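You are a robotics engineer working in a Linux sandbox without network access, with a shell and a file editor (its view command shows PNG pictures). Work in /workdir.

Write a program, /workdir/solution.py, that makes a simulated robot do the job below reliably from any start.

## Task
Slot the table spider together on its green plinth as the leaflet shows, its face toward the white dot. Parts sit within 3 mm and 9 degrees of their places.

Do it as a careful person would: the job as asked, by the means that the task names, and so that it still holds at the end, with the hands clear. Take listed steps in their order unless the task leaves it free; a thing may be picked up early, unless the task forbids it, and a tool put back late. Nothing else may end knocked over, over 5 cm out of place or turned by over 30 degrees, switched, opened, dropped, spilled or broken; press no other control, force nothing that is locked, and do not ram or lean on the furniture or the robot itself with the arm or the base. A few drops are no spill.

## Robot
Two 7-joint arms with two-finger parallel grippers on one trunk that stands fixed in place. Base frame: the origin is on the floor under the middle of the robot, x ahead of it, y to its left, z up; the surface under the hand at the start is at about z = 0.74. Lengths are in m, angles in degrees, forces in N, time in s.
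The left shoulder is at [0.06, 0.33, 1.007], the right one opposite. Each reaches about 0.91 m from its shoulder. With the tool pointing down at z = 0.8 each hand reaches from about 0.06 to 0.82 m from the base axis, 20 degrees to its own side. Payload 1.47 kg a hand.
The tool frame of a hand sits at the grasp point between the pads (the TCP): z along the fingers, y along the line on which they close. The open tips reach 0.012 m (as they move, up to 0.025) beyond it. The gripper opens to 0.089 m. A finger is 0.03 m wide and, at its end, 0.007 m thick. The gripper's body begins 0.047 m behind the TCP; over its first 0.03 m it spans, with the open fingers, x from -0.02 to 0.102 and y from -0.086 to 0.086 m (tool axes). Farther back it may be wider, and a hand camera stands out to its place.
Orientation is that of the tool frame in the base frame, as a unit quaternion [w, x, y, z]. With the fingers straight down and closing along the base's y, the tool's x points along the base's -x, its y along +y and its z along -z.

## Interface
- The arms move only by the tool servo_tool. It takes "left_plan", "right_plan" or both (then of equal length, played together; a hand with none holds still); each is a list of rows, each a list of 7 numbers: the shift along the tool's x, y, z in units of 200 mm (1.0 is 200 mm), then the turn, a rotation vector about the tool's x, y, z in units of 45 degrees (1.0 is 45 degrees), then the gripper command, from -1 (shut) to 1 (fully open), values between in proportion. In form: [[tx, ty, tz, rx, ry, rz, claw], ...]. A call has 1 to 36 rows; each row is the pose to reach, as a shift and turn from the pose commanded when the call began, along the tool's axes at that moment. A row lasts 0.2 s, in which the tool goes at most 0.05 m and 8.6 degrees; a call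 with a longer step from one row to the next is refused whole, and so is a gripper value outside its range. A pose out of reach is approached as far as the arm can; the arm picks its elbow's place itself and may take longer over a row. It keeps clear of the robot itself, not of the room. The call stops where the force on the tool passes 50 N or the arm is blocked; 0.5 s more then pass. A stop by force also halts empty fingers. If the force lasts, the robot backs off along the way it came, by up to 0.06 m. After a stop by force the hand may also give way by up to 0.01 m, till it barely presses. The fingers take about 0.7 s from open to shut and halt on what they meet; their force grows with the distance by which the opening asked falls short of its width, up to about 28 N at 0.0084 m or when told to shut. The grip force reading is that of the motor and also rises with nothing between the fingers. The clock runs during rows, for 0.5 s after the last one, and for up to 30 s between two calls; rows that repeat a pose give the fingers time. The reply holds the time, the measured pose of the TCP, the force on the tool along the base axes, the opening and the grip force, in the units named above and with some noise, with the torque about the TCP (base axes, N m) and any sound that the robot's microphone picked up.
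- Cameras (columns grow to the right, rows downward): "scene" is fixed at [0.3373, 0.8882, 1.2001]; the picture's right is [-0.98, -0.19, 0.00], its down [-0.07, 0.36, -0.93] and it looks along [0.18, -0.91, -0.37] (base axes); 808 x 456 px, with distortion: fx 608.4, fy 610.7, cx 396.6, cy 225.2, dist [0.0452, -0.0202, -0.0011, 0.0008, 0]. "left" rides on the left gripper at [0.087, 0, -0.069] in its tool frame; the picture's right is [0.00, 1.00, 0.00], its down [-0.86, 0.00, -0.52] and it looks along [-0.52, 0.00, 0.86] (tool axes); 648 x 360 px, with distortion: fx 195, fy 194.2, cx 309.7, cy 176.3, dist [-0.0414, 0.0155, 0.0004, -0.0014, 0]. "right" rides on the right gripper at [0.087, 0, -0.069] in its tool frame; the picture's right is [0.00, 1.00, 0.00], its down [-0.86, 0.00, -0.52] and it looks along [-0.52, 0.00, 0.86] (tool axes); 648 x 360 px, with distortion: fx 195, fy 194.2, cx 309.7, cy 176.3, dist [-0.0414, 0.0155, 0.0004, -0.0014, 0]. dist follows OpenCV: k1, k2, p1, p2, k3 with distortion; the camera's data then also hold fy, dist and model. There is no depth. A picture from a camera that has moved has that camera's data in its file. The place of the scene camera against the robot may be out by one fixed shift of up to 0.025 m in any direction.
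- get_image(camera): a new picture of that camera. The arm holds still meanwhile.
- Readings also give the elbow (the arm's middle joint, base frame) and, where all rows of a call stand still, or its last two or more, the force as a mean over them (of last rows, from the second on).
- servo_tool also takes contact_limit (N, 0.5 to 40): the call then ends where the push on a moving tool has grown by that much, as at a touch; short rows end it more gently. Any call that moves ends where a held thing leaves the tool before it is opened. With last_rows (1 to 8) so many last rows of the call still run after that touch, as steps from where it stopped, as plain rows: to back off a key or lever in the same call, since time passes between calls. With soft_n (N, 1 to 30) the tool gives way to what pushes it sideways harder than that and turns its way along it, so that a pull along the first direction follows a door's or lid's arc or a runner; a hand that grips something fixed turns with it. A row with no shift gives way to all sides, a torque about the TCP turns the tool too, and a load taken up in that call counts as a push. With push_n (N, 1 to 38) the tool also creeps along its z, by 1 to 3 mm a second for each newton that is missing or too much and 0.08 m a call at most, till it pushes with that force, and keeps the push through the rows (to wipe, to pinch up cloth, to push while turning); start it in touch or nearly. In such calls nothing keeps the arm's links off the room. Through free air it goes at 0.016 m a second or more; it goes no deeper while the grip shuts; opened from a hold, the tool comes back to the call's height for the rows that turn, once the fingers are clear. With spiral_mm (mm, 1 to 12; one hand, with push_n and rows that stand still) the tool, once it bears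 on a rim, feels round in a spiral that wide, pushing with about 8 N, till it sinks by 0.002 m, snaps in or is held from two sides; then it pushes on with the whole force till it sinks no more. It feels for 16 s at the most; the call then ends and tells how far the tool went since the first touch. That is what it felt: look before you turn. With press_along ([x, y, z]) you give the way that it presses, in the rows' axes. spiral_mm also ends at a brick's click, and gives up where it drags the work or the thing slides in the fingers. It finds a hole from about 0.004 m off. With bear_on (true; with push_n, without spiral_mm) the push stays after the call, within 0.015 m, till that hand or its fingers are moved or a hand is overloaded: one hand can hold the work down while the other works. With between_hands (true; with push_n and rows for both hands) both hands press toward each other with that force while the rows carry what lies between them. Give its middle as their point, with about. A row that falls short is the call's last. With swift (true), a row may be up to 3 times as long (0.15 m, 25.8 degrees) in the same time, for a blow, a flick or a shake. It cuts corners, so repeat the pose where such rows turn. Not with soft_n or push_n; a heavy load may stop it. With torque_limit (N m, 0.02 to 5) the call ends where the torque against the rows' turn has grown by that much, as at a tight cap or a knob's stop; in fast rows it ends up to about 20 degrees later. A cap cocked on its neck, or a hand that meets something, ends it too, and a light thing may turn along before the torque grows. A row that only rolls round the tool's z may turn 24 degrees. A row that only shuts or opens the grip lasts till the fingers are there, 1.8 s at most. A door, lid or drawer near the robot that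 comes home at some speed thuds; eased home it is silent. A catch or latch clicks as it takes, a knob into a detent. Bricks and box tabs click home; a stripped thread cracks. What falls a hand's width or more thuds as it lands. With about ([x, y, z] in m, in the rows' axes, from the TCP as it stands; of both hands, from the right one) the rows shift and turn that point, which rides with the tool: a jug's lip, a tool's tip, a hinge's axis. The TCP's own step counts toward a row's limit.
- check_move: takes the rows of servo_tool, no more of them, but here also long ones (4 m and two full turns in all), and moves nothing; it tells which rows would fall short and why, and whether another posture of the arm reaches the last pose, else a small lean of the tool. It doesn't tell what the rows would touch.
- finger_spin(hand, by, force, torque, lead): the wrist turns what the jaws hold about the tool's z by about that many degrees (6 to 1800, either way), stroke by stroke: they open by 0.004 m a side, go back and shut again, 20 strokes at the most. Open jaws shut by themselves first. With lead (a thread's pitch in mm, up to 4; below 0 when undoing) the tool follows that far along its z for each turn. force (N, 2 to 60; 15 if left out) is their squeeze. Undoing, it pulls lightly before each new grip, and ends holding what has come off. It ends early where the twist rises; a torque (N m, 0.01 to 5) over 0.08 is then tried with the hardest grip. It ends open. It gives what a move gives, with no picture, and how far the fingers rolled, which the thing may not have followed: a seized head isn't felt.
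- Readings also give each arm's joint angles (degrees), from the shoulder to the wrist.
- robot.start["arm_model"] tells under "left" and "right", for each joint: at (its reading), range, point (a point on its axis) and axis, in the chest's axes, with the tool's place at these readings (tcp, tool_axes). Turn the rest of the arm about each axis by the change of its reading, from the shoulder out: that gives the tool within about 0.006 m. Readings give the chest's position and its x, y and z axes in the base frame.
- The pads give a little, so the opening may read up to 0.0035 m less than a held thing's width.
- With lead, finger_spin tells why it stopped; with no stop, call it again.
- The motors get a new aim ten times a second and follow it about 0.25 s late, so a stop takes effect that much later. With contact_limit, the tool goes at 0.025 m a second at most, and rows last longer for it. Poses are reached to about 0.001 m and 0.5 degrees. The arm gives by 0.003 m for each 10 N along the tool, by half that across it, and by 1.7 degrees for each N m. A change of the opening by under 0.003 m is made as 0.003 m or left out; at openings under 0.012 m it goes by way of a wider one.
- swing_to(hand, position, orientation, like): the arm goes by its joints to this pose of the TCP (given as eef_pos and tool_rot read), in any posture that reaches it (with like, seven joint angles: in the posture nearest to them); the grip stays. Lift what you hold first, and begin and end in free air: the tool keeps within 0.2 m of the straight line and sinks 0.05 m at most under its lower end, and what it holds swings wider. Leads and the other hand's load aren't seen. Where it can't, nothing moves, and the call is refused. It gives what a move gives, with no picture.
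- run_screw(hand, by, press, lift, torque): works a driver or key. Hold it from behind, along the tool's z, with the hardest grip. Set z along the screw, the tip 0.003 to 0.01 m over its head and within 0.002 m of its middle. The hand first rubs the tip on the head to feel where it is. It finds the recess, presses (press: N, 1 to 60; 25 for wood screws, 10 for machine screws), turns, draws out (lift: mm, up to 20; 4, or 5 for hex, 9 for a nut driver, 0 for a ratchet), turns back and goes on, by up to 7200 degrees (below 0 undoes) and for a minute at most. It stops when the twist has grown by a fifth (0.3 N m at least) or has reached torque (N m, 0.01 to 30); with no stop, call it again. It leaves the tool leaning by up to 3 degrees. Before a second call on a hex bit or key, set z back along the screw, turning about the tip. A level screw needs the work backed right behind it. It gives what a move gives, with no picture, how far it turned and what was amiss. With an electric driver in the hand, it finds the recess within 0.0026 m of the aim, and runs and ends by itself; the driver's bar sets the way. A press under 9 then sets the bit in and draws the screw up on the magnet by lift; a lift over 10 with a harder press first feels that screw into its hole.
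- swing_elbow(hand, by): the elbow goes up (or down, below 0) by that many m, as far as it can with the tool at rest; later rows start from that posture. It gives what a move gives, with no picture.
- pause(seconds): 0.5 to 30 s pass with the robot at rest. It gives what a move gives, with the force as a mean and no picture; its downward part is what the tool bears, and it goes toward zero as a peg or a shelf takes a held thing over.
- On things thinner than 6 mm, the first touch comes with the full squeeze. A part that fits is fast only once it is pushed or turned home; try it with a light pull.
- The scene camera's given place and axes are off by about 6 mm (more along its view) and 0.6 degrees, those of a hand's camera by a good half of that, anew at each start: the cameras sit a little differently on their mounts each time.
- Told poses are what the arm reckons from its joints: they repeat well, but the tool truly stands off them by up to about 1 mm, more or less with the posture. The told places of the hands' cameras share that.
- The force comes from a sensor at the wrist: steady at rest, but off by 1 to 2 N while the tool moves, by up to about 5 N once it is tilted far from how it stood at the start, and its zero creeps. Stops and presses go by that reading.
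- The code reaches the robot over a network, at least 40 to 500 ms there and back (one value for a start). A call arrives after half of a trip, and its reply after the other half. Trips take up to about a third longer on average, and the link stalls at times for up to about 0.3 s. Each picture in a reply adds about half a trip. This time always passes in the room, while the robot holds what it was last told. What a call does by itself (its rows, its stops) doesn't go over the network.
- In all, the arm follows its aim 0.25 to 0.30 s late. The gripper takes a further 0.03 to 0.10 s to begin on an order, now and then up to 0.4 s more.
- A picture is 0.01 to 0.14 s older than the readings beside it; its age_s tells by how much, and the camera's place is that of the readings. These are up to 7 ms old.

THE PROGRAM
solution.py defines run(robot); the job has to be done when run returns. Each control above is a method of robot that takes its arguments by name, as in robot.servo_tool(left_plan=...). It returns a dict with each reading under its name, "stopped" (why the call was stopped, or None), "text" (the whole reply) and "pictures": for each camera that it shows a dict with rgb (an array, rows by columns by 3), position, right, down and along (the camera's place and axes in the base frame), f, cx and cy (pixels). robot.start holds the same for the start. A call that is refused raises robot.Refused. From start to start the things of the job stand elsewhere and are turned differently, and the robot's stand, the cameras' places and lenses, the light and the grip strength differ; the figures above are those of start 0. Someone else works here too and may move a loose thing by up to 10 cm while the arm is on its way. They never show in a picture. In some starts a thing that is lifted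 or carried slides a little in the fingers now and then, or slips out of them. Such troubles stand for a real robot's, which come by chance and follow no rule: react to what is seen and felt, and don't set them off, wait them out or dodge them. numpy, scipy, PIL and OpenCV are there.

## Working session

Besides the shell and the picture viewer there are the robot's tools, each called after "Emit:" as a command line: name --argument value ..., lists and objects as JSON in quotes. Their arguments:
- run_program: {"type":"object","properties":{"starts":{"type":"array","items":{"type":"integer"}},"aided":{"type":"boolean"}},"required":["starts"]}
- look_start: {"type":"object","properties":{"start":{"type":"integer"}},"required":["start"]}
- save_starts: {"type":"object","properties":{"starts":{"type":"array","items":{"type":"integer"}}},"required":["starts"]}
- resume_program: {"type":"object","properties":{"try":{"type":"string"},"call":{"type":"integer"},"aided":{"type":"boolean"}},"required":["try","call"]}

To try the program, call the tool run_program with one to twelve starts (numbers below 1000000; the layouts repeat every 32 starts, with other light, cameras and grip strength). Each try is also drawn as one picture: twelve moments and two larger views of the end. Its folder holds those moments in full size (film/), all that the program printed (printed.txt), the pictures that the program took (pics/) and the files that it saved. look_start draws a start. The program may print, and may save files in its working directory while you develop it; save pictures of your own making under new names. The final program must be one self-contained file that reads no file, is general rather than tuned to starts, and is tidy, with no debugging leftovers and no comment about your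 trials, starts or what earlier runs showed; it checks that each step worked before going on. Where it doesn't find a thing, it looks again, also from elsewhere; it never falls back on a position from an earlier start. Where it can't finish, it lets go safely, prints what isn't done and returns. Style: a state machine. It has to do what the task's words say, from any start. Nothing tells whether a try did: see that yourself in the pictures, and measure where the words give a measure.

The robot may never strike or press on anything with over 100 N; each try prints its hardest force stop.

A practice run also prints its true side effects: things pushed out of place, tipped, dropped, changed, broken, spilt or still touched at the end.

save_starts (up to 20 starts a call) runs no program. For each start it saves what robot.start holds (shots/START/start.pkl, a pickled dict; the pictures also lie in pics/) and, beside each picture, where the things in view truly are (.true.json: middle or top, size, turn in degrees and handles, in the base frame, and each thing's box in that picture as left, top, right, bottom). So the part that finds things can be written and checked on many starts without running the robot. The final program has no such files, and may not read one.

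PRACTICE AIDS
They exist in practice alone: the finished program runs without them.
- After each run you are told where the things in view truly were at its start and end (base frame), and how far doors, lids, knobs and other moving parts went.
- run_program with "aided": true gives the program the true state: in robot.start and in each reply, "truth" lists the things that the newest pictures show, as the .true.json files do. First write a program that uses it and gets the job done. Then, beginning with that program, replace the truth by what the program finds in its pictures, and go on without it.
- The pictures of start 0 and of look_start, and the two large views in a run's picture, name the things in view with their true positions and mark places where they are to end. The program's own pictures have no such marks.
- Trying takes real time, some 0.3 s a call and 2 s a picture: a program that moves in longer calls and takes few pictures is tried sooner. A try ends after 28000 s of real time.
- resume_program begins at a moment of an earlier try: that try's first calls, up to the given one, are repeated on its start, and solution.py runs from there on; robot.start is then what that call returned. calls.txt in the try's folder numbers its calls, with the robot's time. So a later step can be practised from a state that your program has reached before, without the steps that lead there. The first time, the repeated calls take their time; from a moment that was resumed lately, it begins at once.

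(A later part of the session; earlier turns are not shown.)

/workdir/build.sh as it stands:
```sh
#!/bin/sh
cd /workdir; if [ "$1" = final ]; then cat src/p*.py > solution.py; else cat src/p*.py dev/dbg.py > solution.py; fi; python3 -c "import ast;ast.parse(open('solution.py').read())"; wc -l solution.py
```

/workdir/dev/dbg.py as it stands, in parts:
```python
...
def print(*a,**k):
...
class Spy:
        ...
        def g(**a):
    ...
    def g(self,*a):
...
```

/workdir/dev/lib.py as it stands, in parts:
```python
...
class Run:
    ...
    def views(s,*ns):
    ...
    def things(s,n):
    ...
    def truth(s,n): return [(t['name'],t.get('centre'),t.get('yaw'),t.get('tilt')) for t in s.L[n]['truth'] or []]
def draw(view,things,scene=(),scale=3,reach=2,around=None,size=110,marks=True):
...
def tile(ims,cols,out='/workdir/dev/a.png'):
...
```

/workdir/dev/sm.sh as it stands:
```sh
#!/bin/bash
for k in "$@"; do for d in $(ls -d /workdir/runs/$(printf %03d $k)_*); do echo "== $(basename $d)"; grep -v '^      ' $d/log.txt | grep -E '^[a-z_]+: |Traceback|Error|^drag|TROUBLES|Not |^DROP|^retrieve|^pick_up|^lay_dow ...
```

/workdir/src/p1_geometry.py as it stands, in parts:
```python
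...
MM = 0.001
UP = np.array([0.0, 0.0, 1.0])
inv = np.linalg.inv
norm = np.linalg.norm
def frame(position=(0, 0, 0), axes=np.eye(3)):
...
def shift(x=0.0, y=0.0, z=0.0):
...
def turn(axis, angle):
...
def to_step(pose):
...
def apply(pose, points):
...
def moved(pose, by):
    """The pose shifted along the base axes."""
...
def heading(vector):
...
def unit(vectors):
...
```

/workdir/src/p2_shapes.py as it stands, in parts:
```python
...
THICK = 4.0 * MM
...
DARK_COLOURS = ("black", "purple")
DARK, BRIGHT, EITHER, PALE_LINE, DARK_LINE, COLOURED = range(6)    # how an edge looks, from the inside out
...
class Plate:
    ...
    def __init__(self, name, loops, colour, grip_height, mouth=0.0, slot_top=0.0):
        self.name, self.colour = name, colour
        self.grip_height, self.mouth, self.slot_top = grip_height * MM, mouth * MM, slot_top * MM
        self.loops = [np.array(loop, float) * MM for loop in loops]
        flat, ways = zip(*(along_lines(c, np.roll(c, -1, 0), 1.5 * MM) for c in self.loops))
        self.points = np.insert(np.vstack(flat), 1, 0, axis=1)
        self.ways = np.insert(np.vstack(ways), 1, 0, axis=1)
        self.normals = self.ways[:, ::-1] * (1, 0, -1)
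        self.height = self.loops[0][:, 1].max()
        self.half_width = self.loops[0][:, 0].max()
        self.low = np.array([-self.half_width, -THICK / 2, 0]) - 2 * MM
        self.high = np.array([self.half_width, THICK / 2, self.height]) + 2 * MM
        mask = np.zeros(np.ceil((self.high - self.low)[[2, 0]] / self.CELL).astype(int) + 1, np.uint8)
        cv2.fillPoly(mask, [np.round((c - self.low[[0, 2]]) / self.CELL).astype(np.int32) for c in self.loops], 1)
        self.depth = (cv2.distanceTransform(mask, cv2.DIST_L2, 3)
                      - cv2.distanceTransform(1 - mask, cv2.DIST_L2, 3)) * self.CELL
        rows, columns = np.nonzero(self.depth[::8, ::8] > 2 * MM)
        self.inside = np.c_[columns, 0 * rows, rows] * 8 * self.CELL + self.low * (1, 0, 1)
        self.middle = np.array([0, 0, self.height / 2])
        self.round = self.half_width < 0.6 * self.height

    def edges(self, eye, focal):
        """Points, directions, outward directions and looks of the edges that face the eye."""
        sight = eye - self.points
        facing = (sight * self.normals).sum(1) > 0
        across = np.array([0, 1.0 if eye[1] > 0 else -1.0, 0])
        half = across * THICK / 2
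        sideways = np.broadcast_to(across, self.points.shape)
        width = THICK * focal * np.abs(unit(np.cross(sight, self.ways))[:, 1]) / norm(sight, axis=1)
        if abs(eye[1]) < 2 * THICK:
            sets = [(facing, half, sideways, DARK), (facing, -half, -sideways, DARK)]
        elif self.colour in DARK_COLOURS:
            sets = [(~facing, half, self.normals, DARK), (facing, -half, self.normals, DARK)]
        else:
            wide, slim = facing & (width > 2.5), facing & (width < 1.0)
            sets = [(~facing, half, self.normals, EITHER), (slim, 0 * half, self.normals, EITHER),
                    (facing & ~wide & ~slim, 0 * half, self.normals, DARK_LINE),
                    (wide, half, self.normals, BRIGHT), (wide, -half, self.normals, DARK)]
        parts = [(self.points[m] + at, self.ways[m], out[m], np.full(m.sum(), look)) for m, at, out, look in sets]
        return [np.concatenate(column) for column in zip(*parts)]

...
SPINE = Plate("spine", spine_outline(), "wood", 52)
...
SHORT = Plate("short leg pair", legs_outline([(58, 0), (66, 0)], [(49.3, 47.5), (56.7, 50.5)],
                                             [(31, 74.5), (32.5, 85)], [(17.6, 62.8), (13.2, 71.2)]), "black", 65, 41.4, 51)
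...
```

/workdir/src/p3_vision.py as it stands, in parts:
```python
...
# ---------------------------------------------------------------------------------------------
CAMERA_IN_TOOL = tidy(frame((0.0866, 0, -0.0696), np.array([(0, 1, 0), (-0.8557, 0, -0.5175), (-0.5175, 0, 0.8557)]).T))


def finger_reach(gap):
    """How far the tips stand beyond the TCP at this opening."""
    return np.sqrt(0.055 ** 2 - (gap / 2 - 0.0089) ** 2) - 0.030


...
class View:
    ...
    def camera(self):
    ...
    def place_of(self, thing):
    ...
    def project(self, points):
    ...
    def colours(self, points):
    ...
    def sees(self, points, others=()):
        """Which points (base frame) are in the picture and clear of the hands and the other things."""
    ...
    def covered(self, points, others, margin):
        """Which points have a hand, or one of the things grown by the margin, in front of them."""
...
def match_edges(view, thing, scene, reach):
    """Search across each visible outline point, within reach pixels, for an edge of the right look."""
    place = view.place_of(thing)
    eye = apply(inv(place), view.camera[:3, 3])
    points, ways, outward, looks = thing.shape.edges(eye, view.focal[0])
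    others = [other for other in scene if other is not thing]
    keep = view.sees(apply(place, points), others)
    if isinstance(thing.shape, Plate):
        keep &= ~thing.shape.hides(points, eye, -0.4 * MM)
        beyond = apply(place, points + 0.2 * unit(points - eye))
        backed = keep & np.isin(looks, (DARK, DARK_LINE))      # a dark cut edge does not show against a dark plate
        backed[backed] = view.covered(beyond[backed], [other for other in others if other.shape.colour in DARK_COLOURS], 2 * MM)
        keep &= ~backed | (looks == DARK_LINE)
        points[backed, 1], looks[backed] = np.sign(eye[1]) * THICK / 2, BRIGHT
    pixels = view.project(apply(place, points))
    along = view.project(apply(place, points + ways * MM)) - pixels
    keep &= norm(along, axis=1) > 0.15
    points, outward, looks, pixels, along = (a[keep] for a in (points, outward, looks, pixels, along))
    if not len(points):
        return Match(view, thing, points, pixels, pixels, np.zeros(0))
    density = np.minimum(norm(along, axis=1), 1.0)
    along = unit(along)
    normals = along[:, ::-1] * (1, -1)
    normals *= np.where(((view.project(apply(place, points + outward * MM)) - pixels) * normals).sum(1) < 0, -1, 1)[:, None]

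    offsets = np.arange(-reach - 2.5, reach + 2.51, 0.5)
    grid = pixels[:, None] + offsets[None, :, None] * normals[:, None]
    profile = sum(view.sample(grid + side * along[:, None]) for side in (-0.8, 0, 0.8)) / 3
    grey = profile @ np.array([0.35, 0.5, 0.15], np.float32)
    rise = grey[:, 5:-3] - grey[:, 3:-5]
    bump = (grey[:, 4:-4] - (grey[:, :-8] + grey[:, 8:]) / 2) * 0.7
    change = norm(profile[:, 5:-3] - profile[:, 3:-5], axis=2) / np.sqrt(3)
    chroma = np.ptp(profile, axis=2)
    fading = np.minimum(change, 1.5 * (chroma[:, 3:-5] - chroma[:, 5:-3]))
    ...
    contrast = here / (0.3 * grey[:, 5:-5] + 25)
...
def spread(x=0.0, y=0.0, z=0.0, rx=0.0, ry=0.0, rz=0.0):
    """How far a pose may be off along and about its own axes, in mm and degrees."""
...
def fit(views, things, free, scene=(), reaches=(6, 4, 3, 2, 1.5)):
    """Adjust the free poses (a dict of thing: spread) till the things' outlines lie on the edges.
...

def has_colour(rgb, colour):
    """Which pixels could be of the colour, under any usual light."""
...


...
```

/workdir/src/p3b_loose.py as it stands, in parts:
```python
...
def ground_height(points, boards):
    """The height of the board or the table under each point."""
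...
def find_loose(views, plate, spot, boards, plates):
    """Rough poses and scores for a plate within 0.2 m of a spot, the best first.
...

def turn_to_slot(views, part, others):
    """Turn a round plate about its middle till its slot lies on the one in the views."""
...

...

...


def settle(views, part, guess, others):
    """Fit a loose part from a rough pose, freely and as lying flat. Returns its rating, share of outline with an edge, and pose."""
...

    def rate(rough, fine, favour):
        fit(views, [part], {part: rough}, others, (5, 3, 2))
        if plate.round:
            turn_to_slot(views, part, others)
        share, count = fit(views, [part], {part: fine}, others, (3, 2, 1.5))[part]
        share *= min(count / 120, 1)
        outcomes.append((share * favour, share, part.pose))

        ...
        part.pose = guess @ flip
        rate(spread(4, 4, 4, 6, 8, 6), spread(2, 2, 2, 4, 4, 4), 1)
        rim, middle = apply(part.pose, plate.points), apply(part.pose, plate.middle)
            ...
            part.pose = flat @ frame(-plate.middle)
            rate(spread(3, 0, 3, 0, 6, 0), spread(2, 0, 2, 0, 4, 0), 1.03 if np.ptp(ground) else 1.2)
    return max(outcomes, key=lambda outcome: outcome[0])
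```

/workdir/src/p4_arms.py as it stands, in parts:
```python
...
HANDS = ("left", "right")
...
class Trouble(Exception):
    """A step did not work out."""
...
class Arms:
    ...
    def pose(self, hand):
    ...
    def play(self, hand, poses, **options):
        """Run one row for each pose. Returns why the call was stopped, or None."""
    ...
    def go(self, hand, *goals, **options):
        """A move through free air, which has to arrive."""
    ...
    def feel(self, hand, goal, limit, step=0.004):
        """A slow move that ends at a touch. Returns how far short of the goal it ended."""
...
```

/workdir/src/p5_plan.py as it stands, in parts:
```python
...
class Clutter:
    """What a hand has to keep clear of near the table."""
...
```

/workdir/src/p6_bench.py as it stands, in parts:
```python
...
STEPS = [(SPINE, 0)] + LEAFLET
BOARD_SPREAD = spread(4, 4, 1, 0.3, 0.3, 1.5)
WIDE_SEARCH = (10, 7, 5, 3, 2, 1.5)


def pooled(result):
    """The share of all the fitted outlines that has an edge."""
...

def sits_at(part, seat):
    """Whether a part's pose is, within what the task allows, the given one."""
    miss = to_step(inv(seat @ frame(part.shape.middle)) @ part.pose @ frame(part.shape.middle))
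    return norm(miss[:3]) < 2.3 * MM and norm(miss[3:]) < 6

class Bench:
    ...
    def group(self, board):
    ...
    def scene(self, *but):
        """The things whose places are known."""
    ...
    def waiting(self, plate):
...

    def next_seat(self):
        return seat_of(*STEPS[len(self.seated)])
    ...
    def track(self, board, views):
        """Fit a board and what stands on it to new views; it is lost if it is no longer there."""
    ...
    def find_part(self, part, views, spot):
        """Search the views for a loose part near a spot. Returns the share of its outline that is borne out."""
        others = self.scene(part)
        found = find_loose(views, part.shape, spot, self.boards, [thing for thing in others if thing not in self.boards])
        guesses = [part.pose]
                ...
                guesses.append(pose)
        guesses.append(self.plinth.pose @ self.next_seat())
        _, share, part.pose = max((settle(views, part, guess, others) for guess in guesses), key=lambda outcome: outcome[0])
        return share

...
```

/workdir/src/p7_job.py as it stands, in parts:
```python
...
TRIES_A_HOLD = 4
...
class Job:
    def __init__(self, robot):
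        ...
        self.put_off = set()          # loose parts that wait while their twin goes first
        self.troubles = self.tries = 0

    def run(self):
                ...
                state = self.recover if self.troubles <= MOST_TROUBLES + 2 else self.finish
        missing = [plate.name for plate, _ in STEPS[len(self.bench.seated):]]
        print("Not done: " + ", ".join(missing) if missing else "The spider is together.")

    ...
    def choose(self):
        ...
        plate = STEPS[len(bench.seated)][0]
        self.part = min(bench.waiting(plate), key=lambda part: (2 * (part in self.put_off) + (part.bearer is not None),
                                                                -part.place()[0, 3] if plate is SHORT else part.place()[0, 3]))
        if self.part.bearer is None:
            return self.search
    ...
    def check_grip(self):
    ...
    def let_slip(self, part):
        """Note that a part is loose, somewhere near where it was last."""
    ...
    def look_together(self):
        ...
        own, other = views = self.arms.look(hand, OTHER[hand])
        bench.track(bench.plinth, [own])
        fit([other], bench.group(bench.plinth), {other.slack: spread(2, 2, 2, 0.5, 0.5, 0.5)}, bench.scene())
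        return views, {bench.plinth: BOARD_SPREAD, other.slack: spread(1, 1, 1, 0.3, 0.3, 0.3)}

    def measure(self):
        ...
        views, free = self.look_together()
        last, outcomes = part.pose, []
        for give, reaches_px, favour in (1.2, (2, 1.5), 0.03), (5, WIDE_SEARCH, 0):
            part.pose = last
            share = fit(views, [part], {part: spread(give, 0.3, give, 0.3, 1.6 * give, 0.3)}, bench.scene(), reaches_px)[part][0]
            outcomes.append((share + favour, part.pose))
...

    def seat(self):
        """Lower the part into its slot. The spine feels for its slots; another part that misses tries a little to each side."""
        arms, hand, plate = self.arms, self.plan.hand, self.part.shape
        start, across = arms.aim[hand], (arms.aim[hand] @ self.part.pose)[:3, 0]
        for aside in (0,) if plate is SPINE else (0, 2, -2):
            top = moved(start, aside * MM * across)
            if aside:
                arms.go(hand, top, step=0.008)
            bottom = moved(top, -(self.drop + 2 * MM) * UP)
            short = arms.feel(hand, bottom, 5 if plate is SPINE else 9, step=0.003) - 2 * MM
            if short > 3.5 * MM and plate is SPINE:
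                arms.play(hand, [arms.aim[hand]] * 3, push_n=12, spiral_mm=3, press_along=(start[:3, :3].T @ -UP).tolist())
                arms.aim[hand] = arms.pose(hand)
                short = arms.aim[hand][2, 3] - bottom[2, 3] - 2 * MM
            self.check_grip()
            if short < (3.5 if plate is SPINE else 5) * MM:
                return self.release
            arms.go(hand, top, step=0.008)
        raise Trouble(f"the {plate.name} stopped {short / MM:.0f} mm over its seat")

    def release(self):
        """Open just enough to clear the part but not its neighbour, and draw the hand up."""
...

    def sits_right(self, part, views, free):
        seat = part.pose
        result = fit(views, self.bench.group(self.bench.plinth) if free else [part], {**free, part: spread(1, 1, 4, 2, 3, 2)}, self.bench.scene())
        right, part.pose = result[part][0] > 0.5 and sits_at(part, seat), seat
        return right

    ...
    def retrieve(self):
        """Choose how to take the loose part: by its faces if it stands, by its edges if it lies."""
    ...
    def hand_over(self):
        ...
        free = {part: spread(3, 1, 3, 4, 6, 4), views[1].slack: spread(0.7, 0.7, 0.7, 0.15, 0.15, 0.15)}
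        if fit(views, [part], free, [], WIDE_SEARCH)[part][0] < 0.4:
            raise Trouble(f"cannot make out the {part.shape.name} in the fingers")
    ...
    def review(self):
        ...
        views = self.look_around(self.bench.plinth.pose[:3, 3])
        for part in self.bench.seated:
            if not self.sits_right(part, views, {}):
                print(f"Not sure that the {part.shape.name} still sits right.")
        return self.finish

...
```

```bash
cd /workdir && python3 - <<'E'
def rep(a,b):
    global s
    assert s.count(a)==1,(s.count(a),a); s=s.replace(a,b)
p='src/p2_shapes.py'; s=open(p).read()
rep("(wide, half, self.normals, BRIGHT)","(wide, half, self.normals, self.face_look)")
rep('''        self.name, self.colour = name, colour
        self.grip_height''','''        self.name, self.colour = name, colour
        self.face_look = COLOURED if colour in ("yellow", "orange") else BRIGHT
        self.grip_height''')
open(p,'w').write(s)
p='src/p3_vision.py'; s=open(p).read()
a=s.index("        beyond = apply(place, points + 0.2"); b=s.index("    pixels = view.project(apply(place, points))\n    along")
s=s[:a]+'''        # A dark cut edge does not show against a dark plate, and may be the lighter one against any other.
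        beyond, dark = apply(place, points + 0.2 * unit(points - eye)), keep & np.isin(looks, (DARK, DARK_LINE))
        on_dark, on_bright = dark.copy(), dark & (looks == DARK)
        plates = [other for other in others if isinstance(other.shape, Plate)]
        on_dark[dark] = view.covered(beyond[dark], [other for other in plates if other.shape.colour in DARK_COLOURS], 2 * MM)
        on_bright[on_bright] = view.covered(beyond[on_bright], plates, 0)
        keep &= ~on_dark | (looks == DARK_LINE)
        looks[on_bright] = EITHER
        points[on_dark, 1], looks[on_dark] = np.sign(eye[1]) * THICK / 2, thing.shape.face_look
'''+s[b:]
a=s.index("def has_colour")
s=s[:a]+'''def turn_to_slot(views, part, others, most):
    """Turn a round plate about its middle, by so many degrees at the most, till its slot lies on the one in the views."""
    plate = part.shape
    line = np.outer(np.linspace(2.5 * MM, plate.slot_top - 1.5 * MM, 6), UP)

    def contrast(spin):
        steps, votes = np.zeros(len(line)), np.ones(len(line))
        for view in views:
            place = view.place_of(part) @ spin
            face = line + (0, np.sign(apply(inv(place), view.camera[:3, 3])[1]) * THICK / 2, 0)
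            seen = view.sees(apply(place, face), [other for other in others if other is not part])
            slot, *flanks = (np.log(view.colours(apply(place, face + (x * MM, 0, 0))) + 20) for x in (0, -5.5, 5.5))
            steps += seen * (np.minimum(*(norm(slot - flank, axis=1) for flank in flanks)) - norm(np.subtract(*flanks), axis=1))
            votes += seen
        return np.mean(steps / votes) + np.min(steps / votes) + 0.2 * place[2, 2] + 0.1 * spin[2, 2]

    part.pose = part.pose @ max((frame(plate.middle) @ turn("y", angle) @ frame(-plate.middle) for angle in range(-most, most, 3)), key=contrast)


def fit_afresh(views, part, rough, others, most_turn):
    """Fit a plate whose pose is only roughly known. The rough spread may name other free poses too."""
    fit(views, [part], rough, others, WIDE_SEARCH[:-1] if part.bearer else WIDE_SEARCH[2:-1])
    if part.shape.round:
        turn_to_slot(views, part, others, most_turn)
    return fit(views, [part], {thing: wide / 2 for thing, wide in rough.items()}, others, (3, 2, 1.5) if most_turn > 90 else (2, 1.5))[part]


def follow_slide(views, part, others):
    """Fit a held plate, as it was and as if it had slid far. Returns the share of its outline that has an edge."""
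    last = part.pose
    near = fit(views, [part], {part: spread(1.2, 0.3, 1.2, 0.3, 2, 0.3)}, others, (2, 1.5))[part][0]
    near_pose, part.pose = part.pose, last
    far = fit_afresh(views, part, {part: spread(5, 0.3, 5, 0.3, 8, 0.3)}, others, 24)[0]
    if far > near + 0.02 + 15 * min(norm((part.pose - near_pose)[:3, 3]), 8 * MM):
        return far
    part.pose = near_pose
    return near


'''+s[a:]
rep('''def finger_reach''','''def finger_reach''')
s=s.replace('''(-0.5175, 0, 0.8557)]).T))
''','''(-0.5175, 0, 0.8557)]).T))
WIDE_SEARCH = (10, 7, 5, 3, 2, 1.5)       # in pixels, round after round
''')
open(p,'w').write(s)
p='src/p6_bench.py'; s=open(p).read()
rep("WIDE_SEARCH = (10, 7, 5, 3, 2, 1.5)\n","")
open(p,'w').write(s)
p='src/p3b_loose.py'; s=open(p).read()
a=s.index("def turn_to_slot"); b=s.index("def settle(")
s=s[:a]+s[b:]
rep('''    def rate(rough, fine, favour):
        fit(views, [part], {part: rough}, others, (5, 3, 2))
        if plate.round:
            turn_to_slot(views, part, others)
        share, count = fit(views, [part], {part: fine}, others, (3, 2, 1.5))[part]
''','''    def rate(rough, favour):
        share, count = fit_afresh(views, part, {part: rough}, others, 180)
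''')
rep("rate(spread(4, 4, 4, 6, 8, 6), spread(2, 2, 2, 4, 4, 4), 1)","rate(spread(4, 4, 4, 7, 8, 7), 1)")
rep("rate(spread(3, 0, 3, 0, 6, 0), spread(2, 0, 2, 0, 4, 0), ","rate(spread(4, 0, 4, 0, 8, 0), ")
open(p,'w').write(s)
p='src/p7_job.py'; s=open(p).read()
a=s.index("        last, outcomes = part.pose, []"); b=s.index("            part.pose = last\n            raise Trouble(f\"cannot make out")
s=s[:a]+'''        last = part.pose
        if follow_slide(views, part, bench.scene()) < 0.5:
'''+s[b:]
rep("if fit(views, [part], free, [], WIDE_SEARCH)[part][0] < 0.4:","if fit_afresh(views, part, free, [], 36)[0] < 0.4:")
open(p,'w').write(s)
E
cat > dev/m1.py <<'E'
# regression of the in-hand fit: last measure before each good seating
exec(open('/workdir/dev/lib.py').read())
import re
rng=np.random.default_rng(1); rows=[]
for key in sys.argv[1:]:
    R=Run(key); log=open(R.dir+'/log.txt').read()
    for m in re.finditer(r'^seat n=(\d+) t=\S+ (.*?)\s*\n(?:      # .*\n){0,2}release',log,re.M):
        b=int(m[1]); T=R.things(b); V=R.views(b-1,b); p=[t for t in T if t.bearer in HANDS][0]; pl=T[0]
        T=[t for t in T if t.bearer is not None or t in T[:3]]; grp=[pl]+[t for t in T if t.bearer is pl]
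        fit([V[0]],grp,{pl:BOARD_SPREAD},T); fit([V[1]],grp,{V[1].slack:spread(2,2,2,.5,.5,.5)},T)
        p0=p.pose; M=shift(z=p.shape.mouth); out=[]; sh=follow_slide(V,p,T); ref=p.pose; e=to_step(inv(p0@M)@ref@M)
        for k in range(3):
            G=shift(z=p.shape.grip_height); p.pose=ref@G@shift(rng.normal()*2.5*MM,0,rng.normal()*2.5*MM)@turn('y',rng.normal()*4)@inv(G)
            for _ in range(2): follow_slide(V,p,T)
            d=to_step(inv(ref@M)@p.pose@M); out.append(f'{d[0]*1000:.1f}/{d[4]:.0f}'); rows.append(abs(d[0]))
        if abs(e[0])>.6*MM or max(rows[-3:])>1*MM or sh<0.7: print(key,b,p.shape.name,f'{sh:.2f} still {e[0]*1000:.1f}/{e[4]:.1f} slid',*out,flush=True)
rows=np.array(rows); print(len(rows),(rows>1*MM).mean(),(rows>2*MM).mean())
E
(python3 dev/m1.py 19:7 20:1 > dev/o1.txt &  python3 dev/m1.py 20:6 20:9 > dev/o2.txt; wait); cat dev/o1.txt dev/o2.txt
cat > dev/m2.py <<'E'
exec(open('/workdir/dev/lib.py').read())
for key,n in (('20:6',358),('19:7',707),('20:9',0),('20:1',0)):
    R=Run(key); ns=[k for k in sorted(R.L) if k<=(n or 1e9)][-5:]; V=R.views(*ns); T=R.things(ns[-1]); pl=T[0]
    fit(V,[pl]+T[3:],{pl:BOARD_SPREAD},T); o=[]
    for p in sorted(T[3:],key=lambda t:-t.pose[0,3]):
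        s=p.pose; r=fit(V,[p],{p:spread(1,1,4,2,3,2)},T)[p]; d=to_step(inv(s@frame(p.shape.middle))@p.pose@frame(p.shape.middle)); p.pose=s; o.append(f'{p.shape.name[:3]} {r[0]:.2f} {d[2]*1000:.1f}')
    print(key,' | '.join(o))
E
python3 dev/m2.py
```

```text
19:7 615 face 0.89 still 0.6/-1.2 slid 0.1/-0 0.1/-0 0.1/-0
20:1 132 medium disc 0.86 still -0.6/0.3 slid -0.2/0 0.3/-1 0.2/-0
20:1 221 large disc 0.84 still -0.2/0.3 slid -0.1/0 -2.5/4 -0.3/0
66 0.015151515151515152 0.015151515151515152
20:6 177 medium disc 0.89 still 0.2/0.3 slid -0.7/2 1.9/-3 0.4/0
20:6 224 short leg pair 0.93 still 0.3/0.4 slid -0.0/0 -1.8/-2 -0.0/-0
20:6 284 long leg pair 0.83 still -0.0/-0.2 slid -0.1/0 4.2/-5 -0.1/0
20:9 150 medium disc 0.89 still 0.1/0.4 slid 1.5/-3 2.8/-5 1.9/-3
20:9 231 small disc 0.50 still 0.1/-0.1 slid 0.1/1 4.7/-5 4.6/-4
20:9 337 short leg pair 0.86 still -0.2/-0.0 slid -0.0/-0 8.1/-5 -0.0/-0
66 0.13636363636363635 0.07575757575757576
20:6 sma 0.91 1.4 | med 0.80 2.1 | lar 0.80 0.1 | med 0.80 0.5 | sma 0.85 -0.0 | spi 0.94 0.1 | sho 0.92 0.3 | lon 0.83 1.4 | lon 0.76 0.4 | sho 0.91 -0.5 | fac 0.91 -0.7
19:7 sma 0.93 1.2 | med 0.87 2.0 | lar 0.84 -0.1 | med 0.85 -0.2 | sma 0.88 -0.5 | spi 0.83 -0.3 | sho 0.90 0.4 | lon 0.82 0.8 | lon 0.77 0.4 | sho 0.91 -0.4 | fac 0.92 -0.5
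20:9 sma 0.91 1.0 | med 0.84 1.2 | lar 0.93 0.0 | med 0.87 0.9 | sma 0.93 0.3 | spi 0.85 -0.5 | sho 0.88 0.8 | lon 0.77 1.8 | lon 0.70 0.9 | sho 0.92 0.2 | fac 0.96 -0.2
20:1 sma 0.90 0.9 | med 0.81 1.4 | lar 0.77 -0.3 | med 0.86 0.1 | sma 0.84 -0.4 | spi 0.91 0.0 | sho 0.81 0.5 | lon 0.82 0.9 | lon 0.78 0.9 | sho 0.86 -0.5 | fac 0.88 -0.4
```

```bash
cd /workdir && cat > dev/t6.py <<'E'
exec(open('/workdir/dev/lib.py').read())
ims=[];raw=[]
for key in sys.argv[1:]:
    a,s,b=key.split(':'); R=Run(a+':'+s); b=int(b)
    T=R.things(b); V=R.views(b-1,b); p=[t for t in T if t.bearer in HANDS][0]; pl=T[0]
    grp=[pl]+[t for t in T if t.bearer is pl]
    fit([V[0]],grp,{pl:BOARD_SPREAD},T); fit([V[1]],grp,{V[1].slack:spread(2,2,2,.5,.5,.5)},T)
    print(follow_slide(V,p,T))
    raw.append(draw(V[1],[p],T,3,around=p,size=130,marks=False)); ims.append(draw(V[1],[p],T,3,around=p,size=130))
tile(raw+ims,len(ims))
E
python3 dev/t6.py 20:9:231 20:9:150 20:9:337 20:6:284
```

```text
0.5039370078740157
0.8924731182795699
0.8566978193146417
0.8281622911694511
```

View /workdir/dev/a.png

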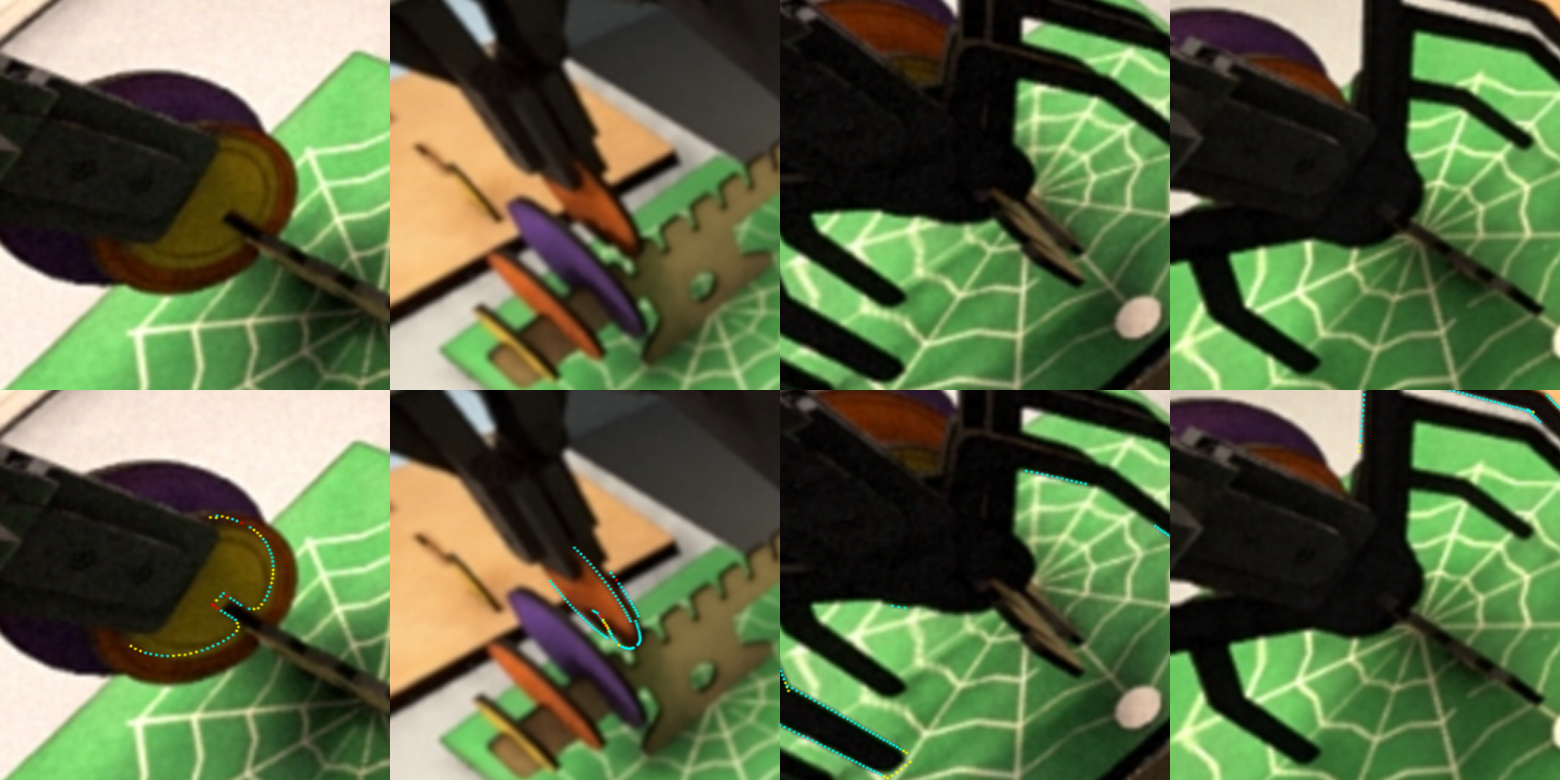

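```bash
cd /workdir && python3 - <<'E'
def rep(a,b):
    global s
    assert s.count(a)==1,(s.count(a),a); s=s.replace(a,b)
p='src/p3_vision.py'; s=open(p).read()
rep('''    change = norm(profile[:, 5:-3] - profile[:, 3:-5], axis=2) / np.sqrt(3)
''','''    steps, tones = profile[:, 5:-3] - profile[:, 3:-5], unit(profile[:, 4:-4] + 1)
    change = norm(steps - 0.65 * tones * (steps * tones).sum(2, keepdims=True), axis=2)      # hue counts more than shade
''')
a=s.index("def follow_slide"); b=s.index("def has_colour")
s=s[:a]+'''def follow_slide(views, part, others):
    """Fit a held plate, as it was and as if it had slid far. Returns the share of its outline that has an edge."""
    share = fit(views, [part], {part: spread(1.2, 0.3, 1.2, 0.3, 2, 0.3)}, others, (2, 1.5))[part][0]
    near, pads = part.pose, shift(z=finger_reach(THICK) - 5 * MM)
    outcomes = [(share + 0.02, share, near)]
    for angle in (0, -6, 6) if share < 0.88 else ():
        part.pose = pads @ turn("y", angle) @ inv(pads) @ near
        share = fit_afresh(views, part, {part: spread(5, 0.3, 5, 0.3, 8, 0.3)}, others, 24)[0]
        outcomes.append((share - 10 * min(norm((part.pose - near)[:3, 3]), 8 * MM), share, part.pose))
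    _, share, part.pose = max(outcomes, key=lambda outcome: outcome[0])
    return share


'''+s[b:]
open(p,'w').write(s)
E
(python3 dev/m1.py 19:7 20:1 > dev/o1.txt &  python3 dev/m1.py 20:6 20:9 > dev/o2.txt; wait); cat dev/o1.txt dev/o2.txt; python3 dev/m2.py; python3 dev/t5.py 20:2 111
```

```text
20:1 132 medium disc 0.82 still -0.7/-0.4 slid -0.1/0 0.0/-0 0.1/-0
20:1 221 large disc 0.84 still -0.9/1.4 slid -0.4/1 -2.7/4 -0.4/1
66 0.015151515151515152 0.015151515151515152
20:6 177 medium disc 0.90 still 0.0/0.4 slid -1.5/3 -0.4/2 -0.3/1
20:6 224 short leg pair 0.93 still 0.3/0.4 slid 0.0/0 -1.7/-2 -0.0/-0
20:9 150 medium disc 0.87 still 0.1/0.3 slid 1.4/-3 2.9/-5 1.9/-3
20:9 231 small disc 0.50 still 0.0/-0.4 slid 0.1/1 -2.3/20 4.6/-3
66 0.10606060606060606 0.045454545454545456
20:6 sma 0.84 1.7 | med 0.82 2.1 | lar 0.79 0.1 | med 0.79 0.5 | sma 0.83 0.0 | spi 0.95 0.1 | sho 0.92 0.3 | lon 0.83 1.4 | lon 0.76 0.5 | sho 0.91 -0.5 | fac 0.92 -0.7
19:7 sma 0.90 1.3 | med 0.87 1.8 | lar 0.81 -0.2 | med 0.80 0.4 | sma 0.86 -0.5 | spi 0.83 -0.4 | sho 0.90 0.4 | lon 0.82 0.8 | lon 0.77 0.3 | sho 0.90 -0.5 | fac 0.93 -0.5
20:9 sma 0.89 1.1 | med 0.84 1.1 | lar 0.93 -0.0 | med 0.85 1.0 | sma 0.91 0.2 | spi 0.86 -0.6 | sho 0.88 0.8 | lon 0.77 1.7 | lon 0.71 0.8 | sho 0.91 0.1 | fac 0.97 -0.3
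20:1 sma 0.79 1.3 | med 0.80 1.5 | lar 0.72 0.3 | med 0.75 0.4 | sma 0.82 -0.5 | spi 0.91 0.0 | sho 0.83 0.7 | lon 0.82 0.9 | lon 0.78 0.9 | sho 0.85 -0.5 | fac 0.91 -0.4
1.2 (0.9072164948453608, 194) [0.42 0.07 0.17 | 0.12 -0.90 0.03] [49.81 0.13 68.99 | -0.04 -1.00 -89.53]
5 (0.9020618556701031, 194) [0.48 0.07 0.19 | 0.11 -1.01 0.02] [49.81 0.07 69.00 | -0.04 -1.11 -89.54]
```

```bash
cd /workdir && awk '/^hand_over n=2/{c++} /^verify/{if(c)exit} c>=1' runs/020_start9/log.txt | grep -v "plint.*cam\[" | cut -c1-170; cat > dev/t7.py <<'E'
exec(open('/workdir/dev/lib.py').read())
R=Run('20:9'); ims=[]
for b in [k for k in R.L if 222<=k<=231 and k-1 in R.L]:
    T=R.things(b); V=R.views(b-1,b); p=[t for t in T if t.bearer in HANDS][0]; pl=T[0]
    grp=[pl]+[t for t in T if t.bearer is pl]
    fit([V[0]],grp,{pl:BOARD_SPREAD},T); fit([V[1]],grp,{V[1].slack:spread(2,2,2,.5,.5,.5)},T)
    print(follow_slide(V,p,T),apply(V[0].place_of(p),p.shape.middle),[t for t in R.truth(b) if 'small' in t[0]])
    V[1].image*=1.8
    ims+=[draw(V[1],[p],T,5,around=p,size=90,marks=False),draw(V[1],[p],T,5,around=p,size=90)]
tile(ims,4)
E
python3 dev/t7.py
```

```text
hand_over n=210 t=471.2 small disc     gap 0.042
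      fit#215 hand_over r+l 0.90 small:0.90/151 small disc[1.3 0.2 -0.4 | -0.9 0.9 -0.1] cam[-1.0 0.0 0.0 | -0.0 -0.1 0.0]
carry n=220 t=496.9 small disc     
      fit#224 track l 0.82 plint:0.98/264 mediu:0.36/141 mediu:0.66/129 plinth[-2.0 -0.2 -0.6 | -0.4 -0.1 0.3]
align n=226 t=514.7 small disc     
      fit#228 track l 0.83 plint:0.98/262 mediu:0.50/130 mediu:0.69/160 plinth[-0.1 0.2 -0.2 | -0.1 0.1 -0.0]
      fit#228 measure l+r 0.80 small:0.80/112 small disc[-0.7 0.3 -0.2 | -0.2 0.2 -0.0]
      fit#228 measure l+r 0.75 small:0.75/128 small disc[-0.7 0.6 -0.0 | -0.5 0.3 0.0]
      fit#231 track l 0.83 plint:0.99/221 mediu:0.46/117 plinth[0.1 -0.1 0.3 | -0.1 0.1 0.1]
      fit#231 measure l+r 0.50 small:0.50/127 small disc[0.2 0.2 -0.0 | -0.2 0.0 0.2]
      fit#231 measure l+r 0.52 small:0.52/122 small disc[2.9 0.2 -6.6 | -0.1 -20.0 0.2]
seat n=231 t=518.7 small disc     
release n=232 t=523.5 small disc     
0.7767857142857143 [ 0.6129 -0.0858  0.8886] [('small body disc', [0.695, -0.076, 0.811], -84.0, 0), ('small body disc', [0.614, -0.086, 0.889], -84.0, 0)]
0.5039370078740157 [ 0.6146 -0.0839  0.8401] [('small body disc', [0.695, -0.076, 0.811], -84.0, 0), ('small body disc', [0.616, -0.084, 0.837], -84.0, 1)]
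```

View /workdir/dev/a.png

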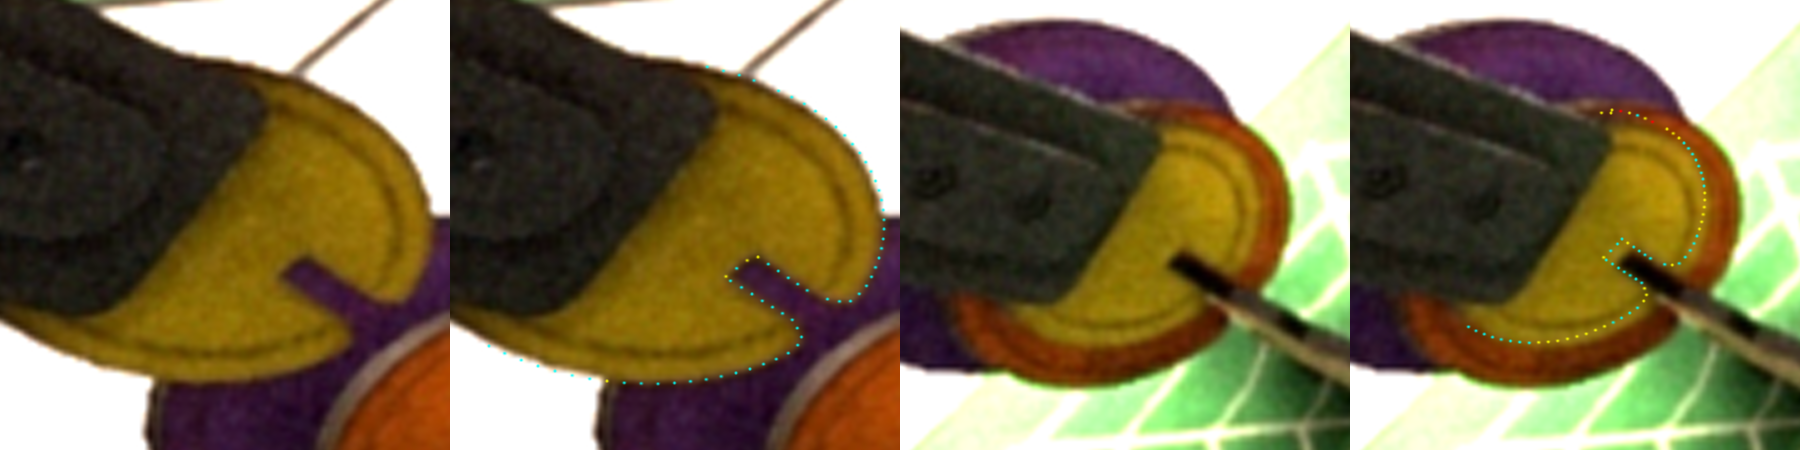

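```bash
cd /workdir && python3 - <<'E'
p='src/p3_vision.py'; s=open(p).read()
a=s.index("def follow_slide"); b=s.index("def has_colour")
s=s[:a]+'''def follow_slide(views, part, others):
    """Fit a held plate as it was and, if that fits badly, as if it had slid. Returns the share of its outline that has an edge."""
    share = fit(views, [part], {part: spread(1.2, 0.3, 1.2, 0.3, 2, 0.3)}, others, (2, 1.5))[part][0]
    if share > 0.87:
        return share
    near, pads = part.pose, shift(z=finger_reach(THICK) - 5 * MM)
    outcomes = [(share + 0.02, share, near)]

    def note(share):
        outcomes.append((share - 10 * min(norm((part.pose - near)[:3, 3]), 8 * MM), share, part.pose))

    note(fit_afresh(views, part, {part: spread(5, 0.3, 5, 0.3, 8, 0.3)}, others, 24)[0])
    for across, down, angle in product((0, -3, 3), (-1, 2, 5), (0, -5, 5)):
        part.pose = pads @ shift(across * MM, 0, down * MM) @ turn("y", angle) @ inv(pads) @ near
        note(fit(views, [part], {part: spread(3, 0.3, 3, 0.3, 4, 0.3)}, others, (3, 2))[part][0])
    _, share, part.pose = max(outcomes, key=lambda outcome: outcome[0])
    return share


'''+s[b:]
open(p,'w').write(s)
E
sed -i 's/for _ in range(2): follow_slide/for _ in range(1): follow_slide/; s/shift(rng.normal()\*2.5\*MM,0,rng.normal()\*2.5\*MM)/shift(rng.normal()*2*MM,0,-abs(rng.normal())*3*MM)/' dev/m1.py
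time (python3 dev/m1.py 19:7 20:1 > dev/o1.txt &  python3 dev/m1.py 20:6 20:9 > dev/o2.txt; wait); cat dev/o1.txt dev/o2.txt
```

```text
20:1 221 large disc 0.84 still -0.9/1.4 slid 0.5/-1 -2.6/4 -0.4/1
66 0.015151515151515152 0.015151515151515152
20:6 117 medium disc 0.94 still -0.1/-1.3 slid -0.2/0 -1.2/2 -0.1/-0
20:6 151 large disc 0.86 still 0.1/-0.6 slid 0.0/-0 2.5/-4 -0.4/1
20:6 332 face 0.99 still -0.2/-0.7 slid 0.2/-0 -0.1/0 2.6/-6
20:9 150 medium disc 0.87 still 0.1/0.3 slid 1.6/-3 0.2/-0 -1.4/3
66 0.07575757575757576 0.030303030303030304
real	1m6.267s
user	2m5.985s
sys	0m0.165s
```

```bash
cd /workdir && python3 - <<'E'
def rep(a,b):
    global s
    assert s.count(a)==1,(s.count(a),a); s=s.replace(a,b)
p='src/p7_job.py'; s=open(p).read()
a=s.index("    def seat(self):"); b=s.index("    def release(self):")
s=s[:a]+'''    def seat(self):
        """Lower the part slowly into its slot. The spine feels for its slots; a part that has missed twice tries to each side."""
        arms, hand, plate = self.arms, self.plan.hand, self.part.shape
        start, across = arms.aim[hand], (arms.aim[hand] @ self.part.pose)[:3, 0]
        for aside in (0, 2, -2) if self.tries >= 2 and plate is not SPINE else (0,):
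            top = moved(start, aside * MM * across)
            if aside:
                arms.go(hand, top)
            bottom = moved(top, -(self.drop + 2 * MM) * UP)
            short = arms.feel(hand, bottom, 5, step=0.0013) - 2 * MM
            if short > 3.5 * MM and plate is SPINE:
                arms.play(hand, [arms.aim[hand]] * 3, push_n=12, spiral_mm=3, press_along=(start[:3, :3].T @ -UP).tolist())
                arms.aim[hand] = arms.pose(hand)
                short = arms.aim[hand][2, 3] - bottom[2, 3] - 2 * MM
            self.check_grip()
            if short < (3.5 if plate is SPINE else 5) * MM:
                return self.release
            arms.go(hand, top, step=0.005)
        raise Trouble(f"the {plate.name} stopped {short / MM:.0f} mm over its seat")

'''+s[b:]
rep('''        bench.track(bench.plinth, [own])
        fit([other], bench.group(bench.plinth), {other.slack: spread(2, 2, 2, 0.5, 0.5, 0.5)}, bench.scene())
''','''        results = (bench.track(bench.plinth, [own]),
                   fit([other], bench.group(bench.plinth), {other.slack: spread(2, 2, 2, 0.5, 0.5, 0.5)}, bench.scene()))
        if bench.seated:
            spine = {view: result[bench.seated[0]] for view, result in zip(views, results)}
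            if sum(count for _, count in spine.values()) > 300 and pooled(spine) < 0.3:
                while bench.seated:
                    self.let_slip(bench.seated.pop())
                self.tries = TRIES_A_HOLD
                raise Trouble("the spine no longer stands in the plinth")
''')
rep('''    def sits_right(self, part, views, free):
        seat = part.pose
        result = fit(views, self.bench.group(self.bench.plinth) if free else [part], {**free, part: spread(1, 1, 4, 2, 3, 2)}, self.bench.scene())
        right, part.pose = result[part][0] > 0.5 and sits_at(part, seat), seat
''','''    def sits_right(self, part, views, free, within=2.3 * MM):
        seat = part.pose
        result = fit(views, self.bench.group(self.bench.plinth) if free else [part], {**free, part: spread(1, 1, 4, 2, 3, 2)}, self.bench.scene())
        right, part.pose = result[part][0] > 0.5 and sits_at(part, seat, within), seat
''')
rep('''        for part in self.bench.seated:
            if not self.sits_right(part, views, {}):
                print(f"Not sure that the {part.shape.name} still sits right.")
''','''        self.amiss = [part.shape for part in self.bench.seated if not self.sits_right(part, views, {}, 3 * MM)]
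''')
rep('''        missing = [plate.name for plate, _ in STEPS[len(self.bench.seated):]]
        print("Not done: " + ", ".join(missing) if missing else "The spider is together.")''','''        missing = [plate.name for plate in self.amiss + [plate for plate, _ in STEPS[len(self.bench.seated):]]]
        print("Not in place: " + ", ".join(missing) if missing else "The spider is together.")''')
rep('''        self.troubles = self.tries = 0''','''        self.amiss = []               # plates that the last look did not find in their seats
        self.troubles = self.tries = 0''')
rep('''        self.part = min(bench.waiting(plate), key=lambda part: (2 * (part in self.put_off) + (part.bearer is not None),
                                                                -part.place()[0, 3] if plate is SHORT else part.place()[0, 3]))
''','''        self.part = min(bench.waiting(plate), key=lambda part: (part in self.put_off, *bench.rank(part)))
''')
open(p,'w').write(s)
p='src/p6_bench.py'; s=open(p).read()
rep('''def sits_at(part, seat):''','''def sits_at(part, seat, within=2.3 * MM):''')
rep("< 2.3 * MM and norm(miss[3:]) < 6","< within and norm(miss[3:]) < 6")
rep('''    def next_seat(self):''','''    def rank(self, part):
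        """Which of two like parts goes first: a loose one, or else the one that makes room for the hand."""
        if part.bearer is None:
            return 0, norm((part.pose - self.plinth.pose @ self.next_seat())[:3, 3])
        return 1, part.place()[0, 3] * (-1 if part.shape is SHORT else 1)

    def next_seat(self):''')
rep('''        others = self.scene(part)
        found = find_loose(''','''        others, seat = self.scene(part), self.plinth.pose @ self.next_seat()
        found = find_loose(''')
rep("guesses.append(self.plinth.pose @ self.next_seat())","guesses.append(seat)")
rep('''        _, share, part.pose = max((settle(views, part, guess, others) for guess in guesses), key=lambda outcome: outcome[0])''',
'''        _, share, part.pose = max((settle(views, part, guess, others) for guess in guesses),
                                  key=lambda outcome: outcome[0] + 0.1 * (norm((outcome[2] - seat)[:3, 3]) < 5 * MM))''')
open(p,'w').write(s)
E
sed -i 's/|Not |/|Not in|/' dev/sm.sh
cat > dev/mc.py <<'E'
# how often can a dropped part be planned for?
exec(open('/workdir/dev/lib.py').read())
import time,collections
rng=np.random.default_rng(int(sys.argv[1])); N=int(sys.argv[2])
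class R: start={f'{h}_{k}':v for h in HANDS for k,v in (('eef_pos',[.4,0,1]),('tool_rot',[0,0,1,0]),('finger_gap',0))}
def world():
    J=Job(R); B=J.bench; B.lost=set(); x=rng.uniform(.54,.68); y=rng.uniform(-.08,.07)
    B.racks[0].pose=frame((x,y-.28,.753))@turn('z',-90+rng.normal()*3); B.racks[1].pose=frame((x,y+.275,.753))@turn('z',-90+rng.normal()*3)
    B.plinth.pose=frame((min(x+rng.uniform(0,.05),.62),y,.752))@turn('z',rng.normal()*4)
    k=rng.integers(11)
    for i in range(k+1):
        part=min(B.waiting(STEPS[i][0]),key=B.rank)
        if i<k: part.pose,part.bearer=B.next_seat(),B.plinth; B.seated.append(part)
    a=part.place(); b=B.plinth.pose@B.next_seat(); part.bearer=None; J.part=part; C=Clutter(B.scene(part)); P=part.shape
    u=np.clip(rng.uniform(-.4,1.4),0,1); flat=rng.random()<.6
    for _ in range(300):
        c=(1-u)*a[:3,3]+u*b[:3,3]+np.r_[rng.normal(size=2)*.045,0]
        pose=frame((*c[:2],0))@turn('z',(heading((a if u<.5 else b)[:3,0])+rng.normal()*25))@(turn('x',90*rng.choice([-1,1]))@turn('y',rng.normal()*40*P.round)@frame(-P.middle) if flat else np.eye(4))
        pts=apply(pose,np.vstack([P.points,P.inside])); g=ground_height(pts,B.boards)
        pose=moved(pose,UP*((g-pts[:,2]).max()+flat*THICK/2)); pts=apply(pose,np.vstack([P.points[::2],P.inside[::3]]))
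        if flat and (g==g.max()).mean()<.6: continue
        if norm(pts[:,None]-C.points,axis=2).min()>.0045: part.pose=pose; return J,k,flat,u
    return world()
if __name__=='__main__':
  cnt=collections.Counter()
  for i in range(N):
    J,k,flat,u=world(); t0=time.time(); rel=apply(inv(J.bench.plinth.pose)@J.part.pose,J.part.shape.middle)
    try: st=J.retrieve(); res=st.__name__+('>'+J.onward.__name__ if st.__name__=='pick_up' else '')
    except Trouble as e: res='NONE'
    cnt[('flat' if flat else 'up',res)]+=1
    if res=='NONE' or 'lay' in res: print(i,k,J.part.shape.name,'flat' if flat else 'up',res,np.round(rel*1000),f'{time.time()-t0:.0f}s',flush=True)
  print(sorted(cnt.items()))
E
time (timeout 560 python3 dev/mc.py 1 70 > dev/o1.txt &  timeout 560 python3 dev/mc.py 2 70 > dev/o2.txt; wait); cat dev/o1.txt dev/o2.txt
```

```text
1 5 small disc flat NONE [66. 39.  2.] 0s
14 10 face flat NONE [-84. -13.   2.] 2s
26 7 long leg pair up pick_up>lay_down [-20.  33.  56.] 1s
42 5 small disc up NONE [ 37. -29.  20.] 0s
47 7 long leg pair flat pick_up>lay_down [-26. -21.   2.] 2s
60 10 face flat NONE [-95. -18.   2.] 2s
61 2 medium disc flat pick_up>lay_down [64. 50.  2.] 2s
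63 4 medium disc flat pick_up>lay_down [31. 39.  2.] 3s
[(('flat', 'NONE'), 3), (('flat', 'pick_up>hand_over'), 33), (('flat', 'pick_up>lay_down'), 3), (('up', 'NONE'), 1), (('up', 'pick_up>carry'), 29), (('up', 'pick_up>lay_down'), 1)]
2 5 small disc up NONE [ 91. -35.  20.] 0s
17 3 large disc flat pick_up>lay_down [  8. -81.   2.] 6s
37 2 medium disc up pick_up>lay_down [123.  -6.  17.] 0s
42 10 face flat NONE [-83.  18.   2.] 2s
45 2 medium disc flat pick_up>lay_down [100. -31.   2.] 2s
64 2 medium disc flat pick_up>lay_down [ 49. -47.   2.] 5s
[(('flat', 'NONE'), 1), (('flat', 'drag'), 1), (('flat', 'pick_up>hand_over'), 40), (('flat', 'pick_up>lay_down'), 3), (('up', 'NONE'), 1), (('up', 'pick_up>carry'), 23), (('up', 'pick_up>lay_down'), 1)]
real	1m28.369s
user	2m51.892s
sys	0m0.610s
```

```bash
cd /workdir && ./build.sh
```

```text
1826 solution.py
```

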